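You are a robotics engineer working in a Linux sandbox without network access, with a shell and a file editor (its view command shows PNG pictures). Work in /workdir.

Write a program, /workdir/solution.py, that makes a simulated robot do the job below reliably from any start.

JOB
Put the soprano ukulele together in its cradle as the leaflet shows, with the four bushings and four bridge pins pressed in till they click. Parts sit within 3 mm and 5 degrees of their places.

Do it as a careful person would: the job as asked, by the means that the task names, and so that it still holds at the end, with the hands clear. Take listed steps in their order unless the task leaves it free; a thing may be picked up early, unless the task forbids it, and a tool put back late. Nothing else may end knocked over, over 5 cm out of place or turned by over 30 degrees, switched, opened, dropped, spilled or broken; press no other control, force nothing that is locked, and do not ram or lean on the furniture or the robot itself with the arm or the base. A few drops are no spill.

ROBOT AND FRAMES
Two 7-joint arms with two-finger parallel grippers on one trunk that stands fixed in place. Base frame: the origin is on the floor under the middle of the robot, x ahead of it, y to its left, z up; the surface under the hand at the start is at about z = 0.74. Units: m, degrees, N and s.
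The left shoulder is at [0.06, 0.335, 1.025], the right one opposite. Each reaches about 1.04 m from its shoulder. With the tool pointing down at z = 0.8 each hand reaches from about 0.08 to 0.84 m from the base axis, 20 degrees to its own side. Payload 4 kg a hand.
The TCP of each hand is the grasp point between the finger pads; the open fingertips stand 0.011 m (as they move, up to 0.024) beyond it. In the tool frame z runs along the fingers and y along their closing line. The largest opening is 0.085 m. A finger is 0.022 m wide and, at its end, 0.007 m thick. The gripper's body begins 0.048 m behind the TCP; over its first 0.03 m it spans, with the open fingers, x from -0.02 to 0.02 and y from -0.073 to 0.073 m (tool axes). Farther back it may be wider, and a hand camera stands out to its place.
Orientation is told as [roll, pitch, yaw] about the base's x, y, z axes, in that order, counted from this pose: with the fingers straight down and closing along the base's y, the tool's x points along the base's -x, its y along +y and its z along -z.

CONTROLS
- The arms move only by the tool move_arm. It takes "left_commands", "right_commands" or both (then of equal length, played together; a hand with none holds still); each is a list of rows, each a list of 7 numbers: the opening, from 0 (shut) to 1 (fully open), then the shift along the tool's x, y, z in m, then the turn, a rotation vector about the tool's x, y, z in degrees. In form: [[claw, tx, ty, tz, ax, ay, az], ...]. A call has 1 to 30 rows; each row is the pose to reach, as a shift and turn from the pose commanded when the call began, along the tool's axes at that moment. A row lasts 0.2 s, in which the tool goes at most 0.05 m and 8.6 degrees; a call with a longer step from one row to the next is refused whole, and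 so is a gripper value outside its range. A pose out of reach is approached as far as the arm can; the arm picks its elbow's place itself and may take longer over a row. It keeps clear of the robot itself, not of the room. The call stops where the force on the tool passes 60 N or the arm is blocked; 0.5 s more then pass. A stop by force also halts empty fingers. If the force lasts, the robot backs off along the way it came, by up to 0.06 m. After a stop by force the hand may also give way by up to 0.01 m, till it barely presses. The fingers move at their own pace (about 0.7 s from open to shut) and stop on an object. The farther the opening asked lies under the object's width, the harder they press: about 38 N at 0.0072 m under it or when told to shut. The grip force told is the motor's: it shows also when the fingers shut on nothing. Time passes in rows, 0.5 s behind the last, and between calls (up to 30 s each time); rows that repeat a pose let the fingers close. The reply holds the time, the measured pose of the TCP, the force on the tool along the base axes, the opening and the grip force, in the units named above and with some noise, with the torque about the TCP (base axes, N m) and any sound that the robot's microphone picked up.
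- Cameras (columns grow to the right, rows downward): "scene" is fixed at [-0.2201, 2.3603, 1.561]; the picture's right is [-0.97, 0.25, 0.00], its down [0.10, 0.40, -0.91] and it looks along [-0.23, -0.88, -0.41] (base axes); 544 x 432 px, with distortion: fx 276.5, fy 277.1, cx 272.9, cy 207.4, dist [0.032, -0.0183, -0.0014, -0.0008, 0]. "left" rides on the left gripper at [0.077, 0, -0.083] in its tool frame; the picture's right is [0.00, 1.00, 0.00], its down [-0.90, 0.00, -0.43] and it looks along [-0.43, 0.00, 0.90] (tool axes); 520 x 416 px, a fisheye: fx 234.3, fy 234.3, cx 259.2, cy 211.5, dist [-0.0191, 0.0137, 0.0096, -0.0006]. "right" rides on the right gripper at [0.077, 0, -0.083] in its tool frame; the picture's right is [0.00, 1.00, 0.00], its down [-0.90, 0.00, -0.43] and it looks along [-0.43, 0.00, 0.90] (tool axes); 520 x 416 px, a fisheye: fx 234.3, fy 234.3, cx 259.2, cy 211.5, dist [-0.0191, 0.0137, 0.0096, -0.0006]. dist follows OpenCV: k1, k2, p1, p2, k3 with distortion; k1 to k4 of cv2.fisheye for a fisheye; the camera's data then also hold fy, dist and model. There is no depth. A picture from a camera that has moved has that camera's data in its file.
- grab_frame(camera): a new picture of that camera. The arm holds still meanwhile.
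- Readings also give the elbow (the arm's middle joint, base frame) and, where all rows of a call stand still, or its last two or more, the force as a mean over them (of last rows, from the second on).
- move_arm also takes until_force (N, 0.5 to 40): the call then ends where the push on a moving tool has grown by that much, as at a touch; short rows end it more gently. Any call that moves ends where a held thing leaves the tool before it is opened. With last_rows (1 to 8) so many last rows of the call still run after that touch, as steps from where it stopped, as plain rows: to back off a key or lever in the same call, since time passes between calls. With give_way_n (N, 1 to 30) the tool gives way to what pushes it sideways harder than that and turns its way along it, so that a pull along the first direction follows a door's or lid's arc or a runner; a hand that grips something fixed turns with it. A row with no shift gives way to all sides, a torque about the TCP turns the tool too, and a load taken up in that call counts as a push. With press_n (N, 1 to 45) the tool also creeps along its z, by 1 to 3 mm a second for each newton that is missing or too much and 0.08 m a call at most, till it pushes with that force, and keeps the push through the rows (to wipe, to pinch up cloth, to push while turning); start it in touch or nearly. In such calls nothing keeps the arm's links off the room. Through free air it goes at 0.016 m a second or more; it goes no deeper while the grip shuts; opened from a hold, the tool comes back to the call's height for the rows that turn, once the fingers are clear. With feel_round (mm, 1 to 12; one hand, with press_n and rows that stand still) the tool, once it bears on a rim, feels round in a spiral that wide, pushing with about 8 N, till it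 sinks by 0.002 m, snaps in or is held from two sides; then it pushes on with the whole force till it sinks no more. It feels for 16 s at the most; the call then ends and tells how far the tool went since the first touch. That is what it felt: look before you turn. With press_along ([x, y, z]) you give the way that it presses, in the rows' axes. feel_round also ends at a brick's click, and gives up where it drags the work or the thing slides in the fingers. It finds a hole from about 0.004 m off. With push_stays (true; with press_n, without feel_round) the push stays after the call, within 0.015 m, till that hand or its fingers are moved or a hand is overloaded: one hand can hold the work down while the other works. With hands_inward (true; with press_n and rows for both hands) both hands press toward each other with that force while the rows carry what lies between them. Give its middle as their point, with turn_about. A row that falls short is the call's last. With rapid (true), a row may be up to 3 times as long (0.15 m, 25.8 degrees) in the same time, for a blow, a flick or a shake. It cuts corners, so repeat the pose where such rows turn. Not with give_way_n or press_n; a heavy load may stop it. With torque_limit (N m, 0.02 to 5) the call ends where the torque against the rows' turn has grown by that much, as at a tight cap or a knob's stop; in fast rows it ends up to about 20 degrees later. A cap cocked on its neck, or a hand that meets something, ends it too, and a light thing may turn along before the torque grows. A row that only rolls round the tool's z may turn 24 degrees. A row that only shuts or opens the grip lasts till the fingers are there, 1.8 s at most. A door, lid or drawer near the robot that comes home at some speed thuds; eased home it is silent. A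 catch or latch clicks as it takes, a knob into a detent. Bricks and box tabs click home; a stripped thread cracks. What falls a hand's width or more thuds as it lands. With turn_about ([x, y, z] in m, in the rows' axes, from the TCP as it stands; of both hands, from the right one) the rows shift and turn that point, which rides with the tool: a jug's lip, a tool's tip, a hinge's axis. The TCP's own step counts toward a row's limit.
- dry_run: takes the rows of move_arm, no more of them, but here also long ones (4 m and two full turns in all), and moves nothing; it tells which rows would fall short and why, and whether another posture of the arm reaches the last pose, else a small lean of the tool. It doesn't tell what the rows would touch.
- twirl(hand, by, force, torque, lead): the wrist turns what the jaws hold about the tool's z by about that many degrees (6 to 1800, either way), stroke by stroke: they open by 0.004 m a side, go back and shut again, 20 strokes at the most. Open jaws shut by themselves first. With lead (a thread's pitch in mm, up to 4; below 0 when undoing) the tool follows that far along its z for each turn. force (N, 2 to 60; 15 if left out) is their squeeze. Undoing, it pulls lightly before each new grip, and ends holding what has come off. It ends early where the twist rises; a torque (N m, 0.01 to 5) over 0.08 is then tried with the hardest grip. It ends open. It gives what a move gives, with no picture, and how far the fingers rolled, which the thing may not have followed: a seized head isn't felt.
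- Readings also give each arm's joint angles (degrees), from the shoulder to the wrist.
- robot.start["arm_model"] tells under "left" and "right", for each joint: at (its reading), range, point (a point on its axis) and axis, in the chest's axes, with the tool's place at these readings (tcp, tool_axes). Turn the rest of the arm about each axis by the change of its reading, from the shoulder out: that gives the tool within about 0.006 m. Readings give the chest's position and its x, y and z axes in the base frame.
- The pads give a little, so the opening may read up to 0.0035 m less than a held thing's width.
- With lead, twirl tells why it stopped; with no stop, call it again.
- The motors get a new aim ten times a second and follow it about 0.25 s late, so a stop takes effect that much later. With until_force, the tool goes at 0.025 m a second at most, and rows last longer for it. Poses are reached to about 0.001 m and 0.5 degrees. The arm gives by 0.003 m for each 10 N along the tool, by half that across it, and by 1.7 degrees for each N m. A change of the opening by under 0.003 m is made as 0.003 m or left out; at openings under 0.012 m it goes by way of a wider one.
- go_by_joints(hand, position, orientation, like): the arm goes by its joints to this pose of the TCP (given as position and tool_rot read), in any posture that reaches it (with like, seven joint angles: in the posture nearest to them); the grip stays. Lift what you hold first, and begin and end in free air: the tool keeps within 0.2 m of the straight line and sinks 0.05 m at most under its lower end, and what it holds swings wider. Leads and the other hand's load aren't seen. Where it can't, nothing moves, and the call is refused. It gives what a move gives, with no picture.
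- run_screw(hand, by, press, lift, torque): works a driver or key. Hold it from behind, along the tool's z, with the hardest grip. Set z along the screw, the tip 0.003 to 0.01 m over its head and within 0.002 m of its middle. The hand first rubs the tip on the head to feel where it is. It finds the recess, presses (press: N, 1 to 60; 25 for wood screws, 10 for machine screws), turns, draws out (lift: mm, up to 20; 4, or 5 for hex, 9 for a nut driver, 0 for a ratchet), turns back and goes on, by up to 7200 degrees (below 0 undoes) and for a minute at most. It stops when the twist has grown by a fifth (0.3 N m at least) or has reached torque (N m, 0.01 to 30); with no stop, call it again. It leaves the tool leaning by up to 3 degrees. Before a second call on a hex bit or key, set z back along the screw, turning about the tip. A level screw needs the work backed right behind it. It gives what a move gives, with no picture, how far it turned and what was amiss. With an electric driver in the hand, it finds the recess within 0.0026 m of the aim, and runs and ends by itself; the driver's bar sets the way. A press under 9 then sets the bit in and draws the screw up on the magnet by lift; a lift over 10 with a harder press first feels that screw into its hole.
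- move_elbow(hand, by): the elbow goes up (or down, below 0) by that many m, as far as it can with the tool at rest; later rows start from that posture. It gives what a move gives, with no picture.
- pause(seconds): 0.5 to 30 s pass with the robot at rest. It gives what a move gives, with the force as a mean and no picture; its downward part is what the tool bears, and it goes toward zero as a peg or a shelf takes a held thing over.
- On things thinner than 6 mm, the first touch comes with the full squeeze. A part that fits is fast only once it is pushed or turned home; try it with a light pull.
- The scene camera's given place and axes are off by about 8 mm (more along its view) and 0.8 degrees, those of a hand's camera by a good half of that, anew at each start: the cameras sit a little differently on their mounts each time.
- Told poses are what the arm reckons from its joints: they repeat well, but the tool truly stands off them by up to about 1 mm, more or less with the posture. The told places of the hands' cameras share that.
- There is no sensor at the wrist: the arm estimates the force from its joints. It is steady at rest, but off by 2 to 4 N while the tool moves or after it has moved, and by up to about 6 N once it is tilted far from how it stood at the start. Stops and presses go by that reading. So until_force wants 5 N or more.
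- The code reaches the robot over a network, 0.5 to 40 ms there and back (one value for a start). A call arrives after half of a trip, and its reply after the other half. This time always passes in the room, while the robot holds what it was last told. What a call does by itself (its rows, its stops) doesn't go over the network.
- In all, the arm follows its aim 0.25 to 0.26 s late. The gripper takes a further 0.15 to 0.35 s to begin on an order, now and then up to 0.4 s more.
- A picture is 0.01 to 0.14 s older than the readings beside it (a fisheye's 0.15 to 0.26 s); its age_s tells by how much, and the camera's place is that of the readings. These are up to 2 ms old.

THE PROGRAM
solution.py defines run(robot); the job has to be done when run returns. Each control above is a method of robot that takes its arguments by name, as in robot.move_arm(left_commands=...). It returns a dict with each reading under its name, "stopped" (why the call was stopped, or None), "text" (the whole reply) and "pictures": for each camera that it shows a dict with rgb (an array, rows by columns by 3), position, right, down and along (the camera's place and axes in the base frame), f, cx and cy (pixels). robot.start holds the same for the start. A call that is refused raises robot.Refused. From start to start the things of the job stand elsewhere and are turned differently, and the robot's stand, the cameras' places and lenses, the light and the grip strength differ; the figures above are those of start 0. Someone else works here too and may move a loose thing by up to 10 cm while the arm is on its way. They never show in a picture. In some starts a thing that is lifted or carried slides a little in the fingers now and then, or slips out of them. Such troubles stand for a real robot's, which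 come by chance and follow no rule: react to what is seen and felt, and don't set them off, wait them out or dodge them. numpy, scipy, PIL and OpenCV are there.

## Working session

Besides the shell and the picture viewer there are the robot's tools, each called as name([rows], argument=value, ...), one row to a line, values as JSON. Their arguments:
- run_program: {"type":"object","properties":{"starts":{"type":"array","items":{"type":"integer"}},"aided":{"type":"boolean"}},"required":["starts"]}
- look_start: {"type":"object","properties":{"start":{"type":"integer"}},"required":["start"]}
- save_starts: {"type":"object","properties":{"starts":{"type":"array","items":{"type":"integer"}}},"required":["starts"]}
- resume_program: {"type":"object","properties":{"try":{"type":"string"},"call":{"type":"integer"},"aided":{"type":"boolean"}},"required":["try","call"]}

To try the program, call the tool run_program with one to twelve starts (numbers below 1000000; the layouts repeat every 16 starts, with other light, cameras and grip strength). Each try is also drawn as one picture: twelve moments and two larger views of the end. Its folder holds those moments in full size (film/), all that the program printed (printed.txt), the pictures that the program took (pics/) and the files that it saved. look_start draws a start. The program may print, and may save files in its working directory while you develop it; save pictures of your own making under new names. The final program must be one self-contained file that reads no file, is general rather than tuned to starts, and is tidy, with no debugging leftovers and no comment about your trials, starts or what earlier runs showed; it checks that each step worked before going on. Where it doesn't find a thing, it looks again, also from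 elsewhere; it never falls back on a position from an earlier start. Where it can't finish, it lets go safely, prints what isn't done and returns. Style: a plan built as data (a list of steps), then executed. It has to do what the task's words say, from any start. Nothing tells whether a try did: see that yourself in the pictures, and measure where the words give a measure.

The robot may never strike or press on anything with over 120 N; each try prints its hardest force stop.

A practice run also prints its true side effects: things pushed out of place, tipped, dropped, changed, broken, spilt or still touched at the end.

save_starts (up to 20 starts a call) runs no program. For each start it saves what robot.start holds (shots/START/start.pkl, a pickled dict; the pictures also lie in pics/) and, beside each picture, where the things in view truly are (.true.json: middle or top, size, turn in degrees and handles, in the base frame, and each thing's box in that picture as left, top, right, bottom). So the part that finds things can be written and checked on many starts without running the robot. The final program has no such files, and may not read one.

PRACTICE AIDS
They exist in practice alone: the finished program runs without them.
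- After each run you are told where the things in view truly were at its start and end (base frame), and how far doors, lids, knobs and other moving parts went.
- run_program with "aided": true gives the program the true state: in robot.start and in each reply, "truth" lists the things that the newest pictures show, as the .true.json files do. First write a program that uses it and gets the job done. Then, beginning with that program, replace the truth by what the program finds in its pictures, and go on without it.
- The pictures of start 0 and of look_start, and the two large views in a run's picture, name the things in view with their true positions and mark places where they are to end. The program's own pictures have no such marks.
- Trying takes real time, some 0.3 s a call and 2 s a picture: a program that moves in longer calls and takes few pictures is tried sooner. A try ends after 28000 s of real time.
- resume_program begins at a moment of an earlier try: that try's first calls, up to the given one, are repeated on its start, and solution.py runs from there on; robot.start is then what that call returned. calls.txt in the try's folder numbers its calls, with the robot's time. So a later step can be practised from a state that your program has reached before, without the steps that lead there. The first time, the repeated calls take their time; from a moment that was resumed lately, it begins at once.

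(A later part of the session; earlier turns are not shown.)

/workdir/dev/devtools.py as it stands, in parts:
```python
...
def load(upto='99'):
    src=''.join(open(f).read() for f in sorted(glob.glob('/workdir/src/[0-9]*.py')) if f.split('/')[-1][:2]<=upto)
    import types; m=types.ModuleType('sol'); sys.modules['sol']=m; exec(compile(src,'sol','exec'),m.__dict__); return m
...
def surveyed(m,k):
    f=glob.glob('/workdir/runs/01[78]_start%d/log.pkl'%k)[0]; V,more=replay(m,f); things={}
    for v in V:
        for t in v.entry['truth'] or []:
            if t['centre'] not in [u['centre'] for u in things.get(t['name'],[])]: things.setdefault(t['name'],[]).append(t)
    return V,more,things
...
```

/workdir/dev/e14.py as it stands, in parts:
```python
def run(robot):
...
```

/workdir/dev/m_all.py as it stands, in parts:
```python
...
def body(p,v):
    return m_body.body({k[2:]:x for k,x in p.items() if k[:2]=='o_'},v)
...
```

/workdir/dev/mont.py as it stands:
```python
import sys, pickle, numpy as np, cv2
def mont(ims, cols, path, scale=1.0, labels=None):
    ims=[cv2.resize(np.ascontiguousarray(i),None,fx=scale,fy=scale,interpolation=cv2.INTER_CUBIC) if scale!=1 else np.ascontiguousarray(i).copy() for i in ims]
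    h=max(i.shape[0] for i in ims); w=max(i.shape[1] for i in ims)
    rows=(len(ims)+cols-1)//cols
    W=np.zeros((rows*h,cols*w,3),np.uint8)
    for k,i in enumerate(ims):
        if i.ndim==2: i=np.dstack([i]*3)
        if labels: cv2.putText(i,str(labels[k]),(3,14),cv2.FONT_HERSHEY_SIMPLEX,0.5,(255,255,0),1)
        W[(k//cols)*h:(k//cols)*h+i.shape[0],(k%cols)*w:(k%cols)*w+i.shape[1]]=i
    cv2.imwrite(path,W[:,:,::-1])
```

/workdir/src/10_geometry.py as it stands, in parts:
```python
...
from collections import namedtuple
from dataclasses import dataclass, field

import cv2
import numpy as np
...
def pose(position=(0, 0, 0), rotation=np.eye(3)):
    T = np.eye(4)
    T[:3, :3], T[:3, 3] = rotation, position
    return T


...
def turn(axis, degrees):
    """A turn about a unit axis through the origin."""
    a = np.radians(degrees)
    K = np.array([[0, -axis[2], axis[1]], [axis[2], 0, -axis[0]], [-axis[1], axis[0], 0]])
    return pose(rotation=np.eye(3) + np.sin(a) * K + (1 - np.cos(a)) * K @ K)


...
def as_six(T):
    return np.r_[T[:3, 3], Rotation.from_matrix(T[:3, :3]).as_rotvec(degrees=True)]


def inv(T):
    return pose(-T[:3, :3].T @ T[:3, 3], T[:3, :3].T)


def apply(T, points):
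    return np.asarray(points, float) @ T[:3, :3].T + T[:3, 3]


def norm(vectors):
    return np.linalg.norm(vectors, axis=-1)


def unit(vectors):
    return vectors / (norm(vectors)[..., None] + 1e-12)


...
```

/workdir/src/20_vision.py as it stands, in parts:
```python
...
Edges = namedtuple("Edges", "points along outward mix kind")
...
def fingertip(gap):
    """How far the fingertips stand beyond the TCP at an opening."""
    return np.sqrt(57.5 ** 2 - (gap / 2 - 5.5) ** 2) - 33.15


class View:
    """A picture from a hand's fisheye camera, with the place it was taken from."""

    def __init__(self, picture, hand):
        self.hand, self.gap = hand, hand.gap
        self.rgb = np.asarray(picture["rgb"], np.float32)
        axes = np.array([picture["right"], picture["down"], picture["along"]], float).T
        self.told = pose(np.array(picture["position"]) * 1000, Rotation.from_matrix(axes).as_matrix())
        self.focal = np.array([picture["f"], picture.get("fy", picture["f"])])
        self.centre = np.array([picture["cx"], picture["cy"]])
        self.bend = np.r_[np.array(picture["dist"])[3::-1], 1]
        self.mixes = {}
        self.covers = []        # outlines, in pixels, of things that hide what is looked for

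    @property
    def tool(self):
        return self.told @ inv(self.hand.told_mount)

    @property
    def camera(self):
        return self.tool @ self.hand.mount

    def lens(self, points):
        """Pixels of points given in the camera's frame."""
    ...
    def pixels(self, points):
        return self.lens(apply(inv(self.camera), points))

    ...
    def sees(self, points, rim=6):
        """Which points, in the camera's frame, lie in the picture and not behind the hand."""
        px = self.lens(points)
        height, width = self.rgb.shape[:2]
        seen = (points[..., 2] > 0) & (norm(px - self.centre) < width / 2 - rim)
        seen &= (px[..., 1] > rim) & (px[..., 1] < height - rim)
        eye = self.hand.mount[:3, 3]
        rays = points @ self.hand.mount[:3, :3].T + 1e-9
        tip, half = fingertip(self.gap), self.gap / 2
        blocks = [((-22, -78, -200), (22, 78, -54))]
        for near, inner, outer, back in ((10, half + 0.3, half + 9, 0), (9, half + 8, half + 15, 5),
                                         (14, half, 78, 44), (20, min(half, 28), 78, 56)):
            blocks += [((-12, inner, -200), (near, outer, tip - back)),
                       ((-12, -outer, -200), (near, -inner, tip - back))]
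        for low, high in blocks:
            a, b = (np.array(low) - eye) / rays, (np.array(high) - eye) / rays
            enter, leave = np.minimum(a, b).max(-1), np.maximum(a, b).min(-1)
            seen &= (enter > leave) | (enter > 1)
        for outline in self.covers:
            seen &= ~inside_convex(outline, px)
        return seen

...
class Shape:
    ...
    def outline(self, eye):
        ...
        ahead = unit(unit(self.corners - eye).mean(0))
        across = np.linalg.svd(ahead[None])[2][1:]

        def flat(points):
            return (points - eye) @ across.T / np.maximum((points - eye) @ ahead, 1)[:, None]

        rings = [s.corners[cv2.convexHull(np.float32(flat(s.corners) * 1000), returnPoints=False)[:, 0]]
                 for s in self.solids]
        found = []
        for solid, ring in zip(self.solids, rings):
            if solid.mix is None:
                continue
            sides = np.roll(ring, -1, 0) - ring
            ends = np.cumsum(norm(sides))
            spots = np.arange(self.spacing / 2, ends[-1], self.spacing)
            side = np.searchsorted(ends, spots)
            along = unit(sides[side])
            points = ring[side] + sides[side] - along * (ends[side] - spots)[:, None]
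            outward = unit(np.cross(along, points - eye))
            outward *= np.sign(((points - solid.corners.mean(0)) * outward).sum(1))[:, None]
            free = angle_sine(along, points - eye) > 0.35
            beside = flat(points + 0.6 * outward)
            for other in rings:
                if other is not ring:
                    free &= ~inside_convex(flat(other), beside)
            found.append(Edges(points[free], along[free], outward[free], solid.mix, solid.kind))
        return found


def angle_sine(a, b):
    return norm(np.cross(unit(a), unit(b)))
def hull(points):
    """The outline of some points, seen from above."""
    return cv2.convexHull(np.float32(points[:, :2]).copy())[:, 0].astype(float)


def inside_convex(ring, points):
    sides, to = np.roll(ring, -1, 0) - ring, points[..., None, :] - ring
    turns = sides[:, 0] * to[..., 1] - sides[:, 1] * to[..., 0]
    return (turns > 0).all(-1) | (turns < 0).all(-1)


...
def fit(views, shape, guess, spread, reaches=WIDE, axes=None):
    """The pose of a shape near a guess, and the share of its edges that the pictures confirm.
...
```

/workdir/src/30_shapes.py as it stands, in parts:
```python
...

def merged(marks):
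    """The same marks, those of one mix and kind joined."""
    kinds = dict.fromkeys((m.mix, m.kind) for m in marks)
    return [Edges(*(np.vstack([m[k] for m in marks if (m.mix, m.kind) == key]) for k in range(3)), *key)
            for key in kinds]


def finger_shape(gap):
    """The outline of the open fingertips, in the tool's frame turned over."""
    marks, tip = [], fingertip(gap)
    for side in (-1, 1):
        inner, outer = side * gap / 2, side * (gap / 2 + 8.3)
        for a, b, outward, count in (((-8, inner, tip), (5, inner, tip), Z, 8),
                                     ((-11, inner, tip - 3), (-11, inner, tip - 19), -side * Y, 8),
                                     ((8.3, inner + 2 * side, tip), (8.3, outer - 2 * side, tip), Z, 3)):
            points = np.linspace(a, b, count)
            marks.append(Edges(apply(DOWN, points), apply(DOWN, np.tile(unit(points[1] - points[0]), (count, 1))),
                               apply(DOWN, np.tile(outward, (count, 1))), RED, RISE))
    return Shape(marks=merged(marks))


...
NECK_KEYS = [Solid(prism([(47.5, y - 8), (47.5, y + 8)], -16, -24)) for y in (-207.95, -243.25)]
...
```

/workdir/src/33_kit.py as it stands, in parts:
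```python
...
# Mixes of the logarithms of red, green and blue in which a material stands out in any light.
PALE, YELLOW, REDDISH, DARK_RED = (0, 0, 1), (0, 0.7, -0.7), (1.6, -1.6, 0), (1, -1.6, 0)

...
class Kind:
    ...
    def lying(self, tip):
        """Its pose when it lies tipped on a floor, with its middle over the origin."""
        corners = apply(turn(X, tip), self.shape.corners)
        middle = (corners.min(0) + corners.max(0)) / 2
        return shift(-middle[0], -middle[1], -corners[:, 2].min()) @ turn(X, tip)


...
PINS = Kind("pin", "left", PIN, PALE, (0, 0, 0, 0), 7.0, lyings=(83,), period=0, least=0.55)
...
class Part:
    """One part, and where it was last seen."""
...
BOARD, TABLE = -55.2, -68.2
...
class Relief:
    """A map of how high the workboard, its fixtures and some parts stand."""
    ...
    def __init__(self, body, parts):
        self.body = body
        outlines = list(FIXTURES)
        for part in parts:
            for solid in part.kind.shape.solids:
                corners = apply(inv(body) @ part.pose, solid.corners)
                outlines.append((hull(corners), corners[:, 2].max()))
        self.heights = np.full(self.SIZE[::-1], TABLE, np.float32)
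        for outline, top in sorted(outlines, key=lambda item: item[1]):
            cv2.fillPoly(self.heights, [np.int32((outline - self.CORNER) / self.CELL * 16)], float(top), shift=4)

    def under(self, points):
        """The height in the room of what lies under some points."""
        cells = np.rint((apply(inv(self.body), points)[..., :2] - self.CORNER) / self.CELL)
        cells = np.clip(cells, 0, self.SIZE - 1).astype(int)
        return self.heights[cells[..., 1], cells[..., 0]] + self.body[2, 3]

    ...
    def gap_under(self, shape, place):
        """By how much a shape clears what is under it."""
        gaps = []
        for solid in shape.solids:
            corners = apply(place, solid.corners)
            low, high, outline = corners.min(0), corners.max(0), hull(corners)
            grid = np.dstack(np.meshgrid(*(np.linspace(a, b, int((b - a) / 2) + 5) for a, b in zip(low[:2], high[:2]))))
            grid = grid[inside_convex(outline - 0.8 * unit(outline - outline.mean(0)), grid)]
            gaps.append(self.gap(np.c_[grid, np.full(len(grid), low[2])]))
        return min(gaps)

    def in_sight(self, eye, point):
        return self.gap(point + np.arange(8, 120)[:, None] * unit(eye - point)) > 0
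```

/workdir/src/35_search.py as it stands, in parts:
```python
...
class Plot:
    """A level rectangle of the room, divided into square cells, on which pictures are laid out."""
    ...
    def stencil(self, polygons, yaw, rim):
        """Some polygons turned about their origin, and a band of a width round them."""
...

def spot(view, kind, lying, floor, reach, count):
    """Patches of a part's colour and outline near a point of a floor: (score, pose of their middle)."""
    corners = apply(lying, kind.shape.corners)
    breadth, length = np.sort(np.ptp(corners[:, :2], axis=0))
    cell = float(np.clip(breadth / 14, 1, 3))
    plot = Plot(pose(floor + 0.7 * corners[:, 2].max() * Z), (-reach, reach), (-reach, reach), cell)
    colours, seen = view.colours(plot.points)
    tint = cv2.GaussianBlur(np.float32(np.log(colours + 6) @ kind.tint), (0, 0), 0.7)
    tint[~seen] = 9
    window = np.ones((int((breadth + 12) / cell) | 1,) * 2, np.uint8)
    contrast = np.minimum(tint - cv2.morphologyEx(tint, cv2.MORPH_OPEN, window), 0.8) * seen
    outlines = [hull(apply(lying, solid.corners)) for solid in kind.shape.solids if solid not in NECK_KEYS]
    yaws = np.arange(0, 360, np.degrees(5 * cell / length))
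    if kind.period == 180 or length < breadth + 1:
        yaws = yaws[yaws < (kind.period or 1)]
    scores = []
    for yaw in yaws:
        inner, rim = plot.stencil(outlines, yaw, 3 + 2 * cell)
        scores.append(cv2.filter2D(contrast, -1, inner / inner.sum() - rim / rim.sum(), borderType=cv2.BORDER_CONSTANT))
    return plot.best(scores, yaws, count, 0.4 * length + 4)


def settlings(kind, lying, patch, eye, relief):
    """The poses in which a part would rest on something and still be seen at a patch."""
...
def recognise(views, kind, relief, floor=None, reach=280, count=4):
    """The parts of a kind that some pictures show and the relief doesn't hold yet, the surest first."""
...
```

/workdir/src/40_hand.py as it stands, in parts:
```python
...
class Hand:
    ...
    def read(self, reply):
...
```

View /workdir/v/a.png

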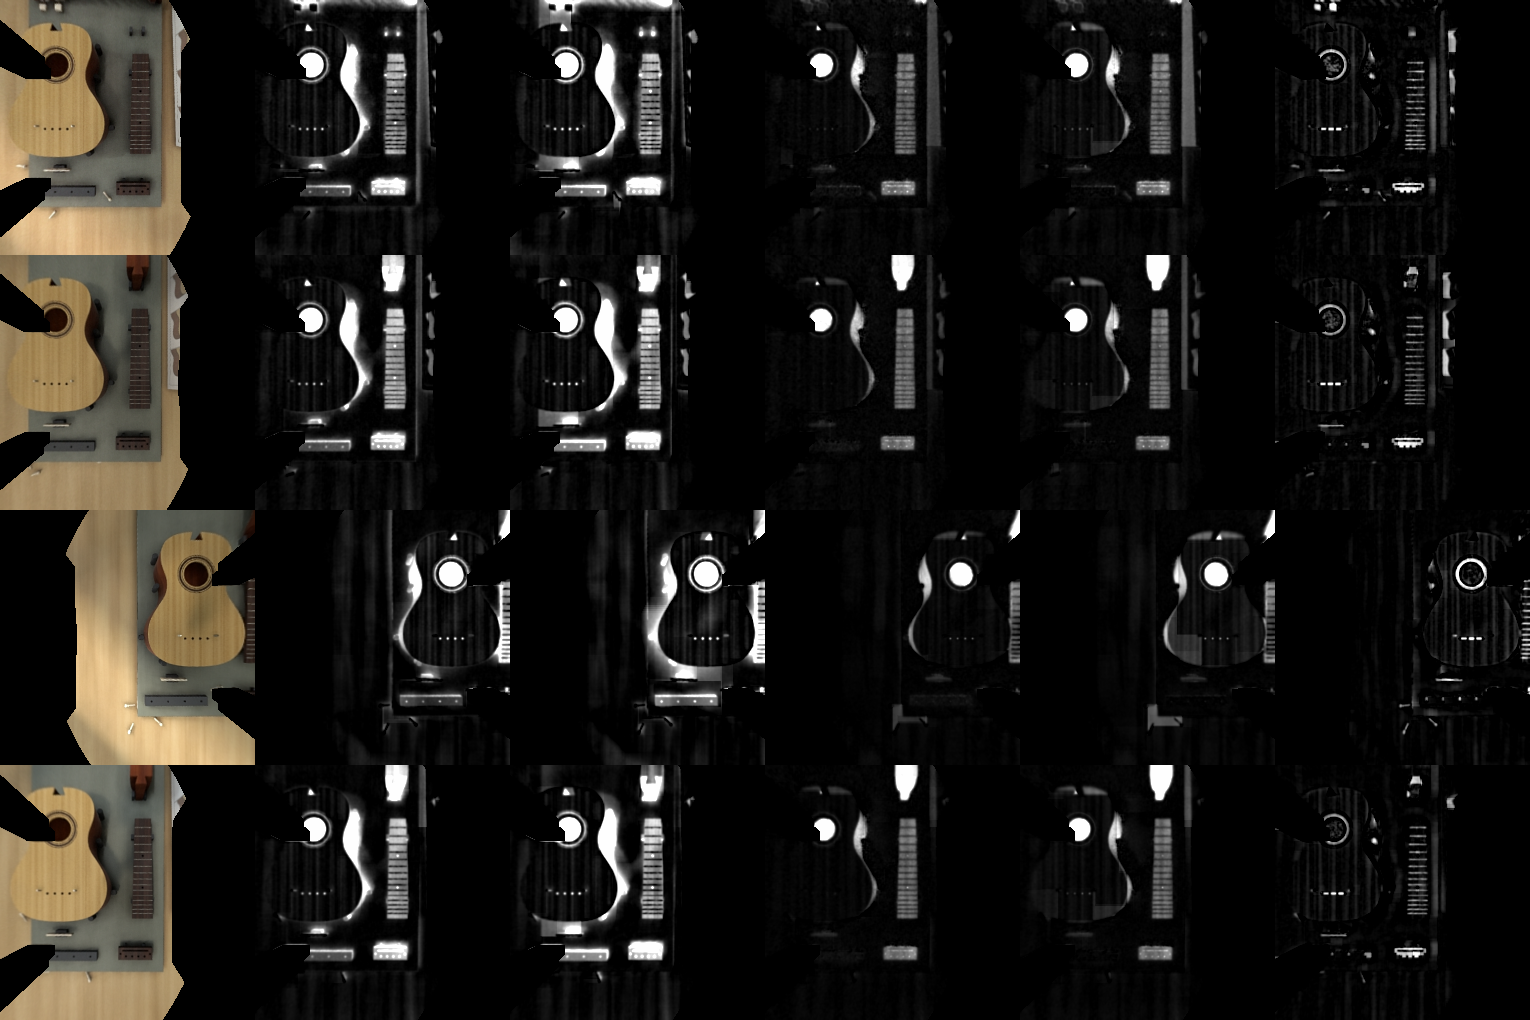

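```bash
cd /workdir; cat > dev/t.py <<'E'
import sys,time,cProfile,pstats; sys.path.insert(0,'dev')
from devtools import *
m=load()
V,more,things=surveyed(m,0); B=more['body']; S=[v for v in V if v.entry.get('survey')]; v=S[4]; kind=m.FRETBOARDS; R=m.Relief(B,[])
for sc,p in m.spot(v,kind,kind.lying(0),np.r_[v.camera[:2,3],B[2,3]+m.BOARD],280,2):
    print(sc,m.as_six(m.inv(B)@p))
    for g in m.settlings(kind,kind.lying(0),p,v.camera[:3,3],R):
        f=m.fit([v],kind.shape,g,[3,3,1.5,.3,.3,5],(6,4,3,2,2)); print('  ',m.as_six(m.inv(B)@g),m.as_six(m.inv(B)@f.pose),f.score)
cProfile.run('m.recognise(S,m.NECKS,R,count=2); m.recognise(S,m.SADDLES,R,count=2)','/tmp/p'); pstats.Stats('/tmp/p').sort_stats('cumtime').print_stats(22)
E
python3 dev/t.py | cut -c1-150
```

```text
0.33488717675209045 [ 64.52  27.55 -51.7    0.     0.   166.92]
   [102.07 148.64   4.82   0.     0.   166.92] [103.98 147.68   5.47  -0.     0.01 166.28] 0.0955852919590475
   [ 54.32 -56.89   4.82   0.     0.   -13.08] [ 55.12 -57.64   3.01   0.08  -0.01 -11.67] 0.10771694080527963
0.2980015277862549 [ 79.82 240.53 -51.7   -0.    -0.   -91.25]
   [-24.16 238.56 -42.18  -0.    -0.   -91.25] [-25.91 238.42 -40.55  -0.01  -0.01 -92.38] 0.290130382739537
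   [186.79 233.94 -42.18   0.     0.    88.75] [186.27 236.05 -43.33   0.04   0.06  90.21] 0.31930551002078367
Sun Dec 27 00:02:57 2026    /tmp/p

         4035542 function calls in 35.168 seconds

   Ordered by: cumulative time
   List reduced from 230 to 22 due to restriction <22>

   ncalls  tottime  percall  cumtime  percall filename:lineno(function)
        1    0.000    0.000   35.176   35.176 {built-in method builtins.exec}
        1    0.000    0.000   35.175   35.175 <string>:1(<module>)
        2    0.037    0.018   35.175   17.588 sol:680(recognise)
       24    0.226    0.009   21.641    0.902 sol:644(spot)
     2192   13.470    0.006   13.470    0.006 {filter2D}
       66    0.004    0.000   12.486    0.189 sol:330(fit)
       66    0.167    0.003   12.461    0.189 sol:296(refine)
      990    0.785    0.001   11.199    0.011 sol:261(match_edges)
      990    0.011    0.000    6.779    0.007 sol:210(edges)
      990    0.690    0.001    6.768    0.007 sol:214(outline)
     4014    1.907    0.000    6.040    0.002 sol:153(sees)
       24    0.050    0.002    4.958    0.207 sol:187(colours)
   292324    4.613    0.000    4.613    0.000 {method 'reduce' of 'numpy.ufunc' objects}
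    46128    2.021    0.000    3.544    0.000 sol:255(inside_convex)
     2192    0.532    0.000    2.382    0.001 sol:597(stencil)
    18201    0.681    0.000    1.834    0.000 sol:135(lens)
    58922    0.060    0.000    1.760    0.000 {method 'max' of 'numpy.ndarray' objects}
    72054    0.170    0.000    1.651    0.000 sol:50(norm)
    39120    0.036    0.000    1.591    0.000 {method 'min' of 'numpy.ndarray' objects}
```

```bash
cd /workdir; python3 - <<'E'
s=open('src/20_vision.py').read()
a=s.index('        eye = self.hand.mount[:3, 3]\n'); b=s.index('        for outline in self.covers:')
s=s[:a]+'''        slopes = 1 / np.float32(np.moveaxis(points @ self.hand.mount[:3, :3].T + 1e-9, -1, 0))
        for block in np.float32(hand_blocks(self.gap) - self.hand.mount[:3, 3]):
            spans = [(low * slope, high * slope) for low, high, slope in zip(*block, slopes)]
            enter = reduce(np.maximum, (np.minimum(*span) for span in spans))
            leave = reduce(np.minimum, (np.maximum(*span) for span in spans))
            seen &= (enter > leave) | (enter > 1)
'''+s[b:]
s=s.replace('''class View:
''','''def hand_blocks(gap):
    """Boxes, in the tool's frame, round the parts of the hand that its camera sees: (low, high)."""
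    tip, half = fingertip(gap), gap / 2
    blocks = [((-22, -78, -200), (22, 78, -54))]
    for near, inner, outer, back in ((10, half + 0.3, half + 9, 0), (9, half + 8, half + 15, 5),
                                     (14, half, 78, 44), (20, min(half, 28), 78, 56)):
        blocks += [((-12, inner, -200), (near, outer, tip - back)), ((-12, -outer, -200), (near, -inner, tip - back))]
    return np.array(blocks)


class View:
''',1)
s=s.replace('''            for other in rings:
                if other is not ring:
                    free &= ~inside_convex(flat(other), beside)
''','''            for other, outline in zip(rings, outlines):
                if other is not ring and (outline.max(0) > beside.min(0)).all() and (outline.min(0) < beside.max(0)).all():
                    free &= ~inside_convex(outline, beside)
''')
s=s.replace('''        found = []
        for solid, ring in zip(self.solids, rings):''','''        outlines, found = [flat(ring) for ring in rings], []
        for solid, ring in zip(self.solids, rings):''')
s=s.replace("        return found\n\n\ndef angle_sine","        return merged(found)\n\n\ndef merged(marks):\n    \"\"\"The same edges, those of one mix and kind joined.\"\"\"\n    kinds = dict.fromkeys((m.mix, m.kind) for m in marks)\n    return [Edges(*(np.vstack([m[k] for m in marks if (m.mix, m.kind) == key]) for k in range(3)), *key)\n            for key in kinds]\n\n\ndef angle_sine")
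s=s.replace("    @property\n    def corners","    @cached_property\n    def corners").replace("    @property\n    def middle","    @cached_property\n    def middle")
open('src/20_vision.py','w').write(s)
s=open('src/30_shapes.py').read()
a=s.index('def merged'); b=s.index('def finger_shape'); s=s[:a]+s[b:]
open('src/30_shapes.py','w').write(s)
s=open('src/10_geometry.py').read()
s=s.replace("from dataclasses import dataclass, field\n","from dataclasses import dataclass, field\nfrom functools import cached_property, reduce\n")
s=s.replace("    return np.linalg.norm(vectors, axis=-1)","    return np.sqrt(np.einsum(\"...i,...i\", vectors, vectors))")
open('src/10_geometry.py','w').write(s)
s=open('src/33_kit.py').read()
s=s.replace("(1.6, -1.6, 0), (1, -1.6, 0)","(1, -1, 0), (1.3, -1.7, 0.1)")
s=s.replace("            grid = grid[inside_convex(outline - 0.8 * unit(outline - outline.mean(0)), grid)]\n","            grid = np.vstack([grid[inside_convex(outline + 0.8 * unit(outline.mean(0) - outline), grid)], outline.mean(0)])\n")
s=s.replace("        self.body = body\n        outlines","        self.body, self.parts = body, parts\n        outlines")
open('src/33_kit.py','w').write(s)
s=open('src/35_search.py').read()
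a=s.index('def spot(view')
s=s[:a]+'''Patch = namedtuple("Patch", "score pose view lying")


def spot(view, kind, lying, floor, reach, count):
    """Patches that have a part's colour and outline, near a point of a floor."""
    corners = apply(lying, kind.shape.corners)
    breadth, length = np.sort(np.ptp(corners[:, :2], axis=0))
    cell = float(np.clip(length / 60, 1.2, 4))
    plot = Plot(pose(floor + 0.7 * corners[:, 2].max() * Z), (-reach, reach), (-reach, reach), cell)
    colours, seen = view.colours(plot.points)
    tint = cv2.GaussianBlur(np.float32(np.log(colours + 6) @ kind.tint), (0, 0), 0.7)
    tint[~seen] = 9
    window = np.ones((int((breadth + 12) / cell) | 1,) * 2, np.uint8)
    contrast = np.minimum((tint - cv2.morphologyEx(tint, cv2.MORPH_OPEN, window)) / 0.4, 1) * seen
    outlines = [hull(apply(lying, solid.corners)) for solid in kind.shape.solids if solid not in NECK_KEYS]
    yaws = np.arange(0, 360, np.degrees(6 * cell / length))
    if kind.period == 180 or length < breadth + 1:
        yaws = yaws[yaws < (kind.period or 1)]
    scores = []
    for yaw in yaws:
        inner, rim = plot.stencil(outlines, yaw, 3 + cell)
        scores.append(cv2.filter2D(contrast, -1, inner / inner.sum() - rim / rim.sum(), borderType=cv2.BORDER_CONSTANT))
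    return [Patch(*found, view, lying) for found in plot.best(scores, yaws, count, 0.4 * length + 4) if found[0] > 0.2]


def shows(patch, part):
    """Whether a patch lies on the picture of a part."""
    outline = hull(patch.view.pixels(apply(part.pose, part.kind.shape.corners)))
    return cv2.pointPolygonTest(np.float32(outline), patch.view.pixels(patch.pose[:3, 3]).tolist(), True) > -3


def settlings(patch, kind, relief):
    """The poses in which a part would rest on something and be seen as a patch."""
    eye, top = patch.view.camera[:3, 3], 0.7 * apply(patch.lying, kind.shape.corners)[:, 2].max()
    sight = patch.pose[:3, 3] - eye
    floors = np.unique(relief.under(Plot(pose(patch.pose[:3, 3]), (-90, 90), (-90, 90), 2.5).points).round(1))
    places = [pose(eye + sight * (floor + top - eye[2]) / sight[2] - top * Z, patch.pose[:3, :3]) for floor in floors]
    gaps = [abs(relief.gap_under(kind.shape, place @ patch.lying)) for place in places]
    found = []
    for k in np.argsort(gaps):
        if gaps[k] < 3 and relief.on_bench(places[k][:3, 3]) and all(abs(floors[k] - T[2, 3]) > 4 for T in found):
            found.append(places[k])
    flips = (0, 180) if kind.period == 360 or kind is PINS else (0,)
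    return [place @ turn(Z, flip) @ patch.lying for place in found for flip in flips]


def recognise(views, kind, wanted, relief, decoys=(), floor=None, reach=260):
    """Up to so many parts of a kind that some pictures show and that are not known yet, the surest first."""
    patches = []
    for view in views:
        centre = np.r_[view.camera[:2, 3], relief.body[2, 3] + BOARD] if floor is None else floor
        for tip in kind.lyings:
            patches += spot(view, kind, kind.lying(tip), centre, reach, 10 if kind.tint == PALE else wanted + 2)
    known = [part for part in relief.parts if part.kind.tint == kind.tint] + [d for d in decoys if d.kind is kind]
    patches = sorted((p for p in patches if not any(shows(p, part) for part in known)), key=lambda p: -p.score)
    found = []
    while patches and (len(found) < wanted or patches[0].score > found[wanted - 1][0]):
        first = patches[0]
        alike = [p for p in patches if p.view is first.view and norm(p.pose[:3, 3] - first.pose[:3, 3]) < 8]
        fits = []
        for guess in (guess for patch in alike for guess in settlings(patch, kind, relief)):
            middle = apply(guess, kind.shape.middle)
            others = sorted((v for v in views if v is not first.view and relief.in_sight(v.camera[:3, 3], middle)
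                             and v.sees(apply(inv(v.camera), middle))), key=lambda v: norm(v.camera[:3, 3] - middle))
            fits.append(fit([first.view] + others[:1], kind.shape, guess, [3, 3, 1.5, 0.3, 0.3, 5], (7, 5, 3, 2, 2)))
        patches = [p for p in patches if not any(p is q for q in alike)]
        best = max(fits, key=lambda f: f.score, default=None)
        if best and best.score > kind.least:
            part = Part(kind, best.pose)
            patches = [p for p in patches if not shows(p, part)]
            found = sorted(found + [(first.score * best.score, part)], key=lambda item: -item[0])
    return [part for _, part in found[:wanted]], [s for s, _ in found]
'''
open('src/35_search.py','w').write(s)
s=open('src/33_kit.py').read()
s+='''
    def on_bench(self, point):
        """Whether a point lies clear of the leaflet and of the things beyond the workboard's ends."""
        x, y, _ = apply(inv(self.body), point)
        return -280 < x < 235 and -570 < y < 480
'''
open('src/33_kit.py','w').write(s)
E
cat > dev/t_search.py <<'E'
import sys,time; sys.path.insert(0,'dev')
from devtools import *
m=load(); names={'neck':'ukulele neck','fretboard':'fretboard','nut':'bone nut','bushing':'tuner bushing','bridge':'bridge','saddle':'bone saddle','pin':'bridge pin'}
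for k in map(int,sys.argv[1].split(',')):
    V,more,things=surveyed(m,k); B=more['body']; S=[v for v in V if v.entry.get('survey')]; parts=[]; out=[]; t=time.time()
    for kind,n in ((m.NECKS,1),(m.FRETBOARDS,1),(m.BRIDGES,1),(m.SADDLES,1),(m.NUTS,1),(m.BUSHINGS,4),(m.PINS,4)):
        F,sc=m.recognise(S,kind,n,m.Relief(B,list(parts))); parts+=F; o=[]
        for p,s in zip(F,sc):
            c=p.middle; d=min(m.norm(np.array(u['centre'])*1000-c) for u in things[names[kind.name]])
            o.append('%.2f'%s+('' if d<3 else '(%.0f)'%d if d<20 else '(!'+','.join('%.0f'%x for x in (c-B[:3,3]))+')'))
        out.append(kind.name[:3]+' '+' '.join(o)+('' if len(F)==n else ' MISSING')+(' [%s]'%' '.join('%.2f'%s for s in sc[n:]) if sc[n:] else ''))
    print(k,'%.0fs'%(time.time()-t),' | '.join(out),flush=True)
E
export OMP_NUM_THREADS=1 OPENBLAS_NUM_THREADS=1; python3 dev/t_search.py 0,1,2,3,4,5,6,7 > /tmp/a.txt 2>&1 & python3 dev/t_search.py 8,9,10,11,12,13,14,15 > /tmp/b.txt 2>&1; wait; cat /tmp/a.txt /tmp/b.txt
```

```text
0 39s nec 0.59 | fre  MISSING | bri 0.53 | sad 0.67 | nut 0.57 [0.49 0.44 0.43 0.39 0.39 0.36 0.31 0.29] | bus 0.51 0.51 0.49 0.48 | pin 0.62 0.61 0.57 0.51 [0.41 0.40 0.37 0.37 0.36 0.36 0.35 0.35 0.35 0.34 0.34 0.32 0.31]
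1 28s nec 0.42(7) | fre  MISSING | bri 0.54 | sad 0.77 | nut 0.68 [0.51] | bus 0.43 0.43 0.42 0.40 | pin 0.65 0.64 0.53 0.38(!147,81,-51) [0.37 0.37 0.35 0.35 0.34 0.34]
2 27s nec 0.58 | fre  MISSING | bri 0.58 | sad 0.81 | nut 0.63 [0.39] | bus 0.59 0.51 0.51 0.49 | pin 0.70 0.70 0.51 0.37(!146,67,-53) [0.37 0.34 0.33 0.32 0.32 0.31 0.26]
3 22s nec 0.37(8) | fre  MISSING | bri 0.56 | sad 0.77 | nut 0.74 | bus 0.54 0.54 0.51 0.44 | pin 0.69 0.54(4) 0.50 0.50 [0.39 0.38 0.37 0.37 0.36 0.35 0.35 0.32 0.29]
4 25s nec 0.40(7) | fre  MISSING | bri 0.56 | sad 0.79 | nut 0.72 | bus 0.54 0.52 0.51 0.47 | pin 0.53 0.48 0.40(!146,66,-53) 0.39(!-24,2,1) [0.38 0.37 0.35 0.33 0.33]
5 26s nec  MISSING | fre  MISSING | bri 0.56 | sad 0.79 | nut 0.59 [0.52 0.47 0.46 0.45] | bus 0.53 0.46 0.43 0.42 | pin 0.65 0.47 0.42(!144,117,-50) 0.41(!162,94,-51) [0.38 0.37 0.33 0.33]
6 24s nec 0.37(9) | fre  MISSING | bri 0.54 | sad 0.79 | nut 0.79 | bus 0.50 0.45 0.44 0.41 | pin 0.57 0.55 0.55 0.47(3) [0.45 0.40 0.38 0.38 0.37 0.36 0.33 0.33]
7 24s nec 0.66 | fre  MISSING | bri 0.57 | sad 0.62 [0.44 0.36] | nut 0.74 | bus 0.52 0.48 0.46 0.42 | pin 0.63 0.57 0.54 0.47 [0.40 0.40 0.38 0.38 0.37 0.37 0.36 0.36 0.36 0.36 0.31]
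8 35s nec 0.36(6) | fre  MISSING | bri 0.58 | sad 0.73 | nut 0.63 [0.44 0.44] | bus 0.52 0.46 0.44 0.35 | pin 0.56 0.54 0.49 0.42(!146,93,-51) [0.36 0.36 0.35 0.35 0.34 0.34 0.34 0.33]
9 26s nec 0.40(11) | fre  MISSING | bri 0.56 | sad 0.56(!147,153,-45) [0.53 0.53 0.52 0.48 0.47] | nut 0.72 [0.50 0.40] | bus 0.63 0.56 0.55 0.50 | pin 0.66 0.65 0.63 0.59(4) [0.46 0.41 0.40 0.37 0.34]
10 32s nec 0.69 | fre  MISSING | bri 0.55 | sad 0.82 | nut 0.56 [0.50 0.48 0.47 0.39 0.37 0.32 0.30] | bus 0.55 0.51 0.48 0.44 | pin 0.61 0.54 0.53 0.42(!147,81,-51) [0.41 0.39 0.38 0.38 0.37 0.35 0.35 0.34]
11 28s nec 0.28(10) | fre  MISSING | bri 0.58 | sad 0.79 | nut 0.75 | bus 0.54 0.49 0.49 0.44 | pin 0.53 0.51 0.50 0.42(!143,127,-38) [0.40 0.39 0.38 0.38 0.38 0.36 0.36 0.36 0.34 0.33]
12 28s nec 0.40(8) | fre  MISSING | bri 0.55 | sad 0.56(!159,137,-54) [0.43 0.39 0.39] | nut 0.60 [0.50 0.43 0.41] | bus 0.51 0.48 0.46 0.43 | pin 0.63 0.60 0.59 0.55 [0.44 0.42 0.41 0.39 0.38 0.37 0.36 0.34]
13 23s nec 0.38(9) | fre 0.27(14) | bri 0.54 | sad 0.82 | nut 0.53 [0.49 0.44 0.43 0.41 0.40 0.39 0.32] | bus 0.48 0.47 0.46 0.41 | pin 0.63 0.55 0.55 0.50 [0.35 0.34 0.34 0.34 0.33 0.33 0.33 0.32 0.31]
14 27s nec 0.37(9) | fre  MISSING | bri 0.54 | sad 0.79 | nut 0.73 | bus 0.56 0.48 0.46 0.46 | pin 0.62 0.55 0.53 0.51 [0.47 0.41 0.39 0.34 0.30]
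15 22s nec 0.33(7) | fre  MISSING | bri 0.55 | sad 0.74 | nut 0.70 [0.53] | bus 0.51 0.49 0.49 0.47 | pin 0.68 0.63 0.53 0.48 [0.43 0.39 0.36 0.34 0.33 0.32]
```

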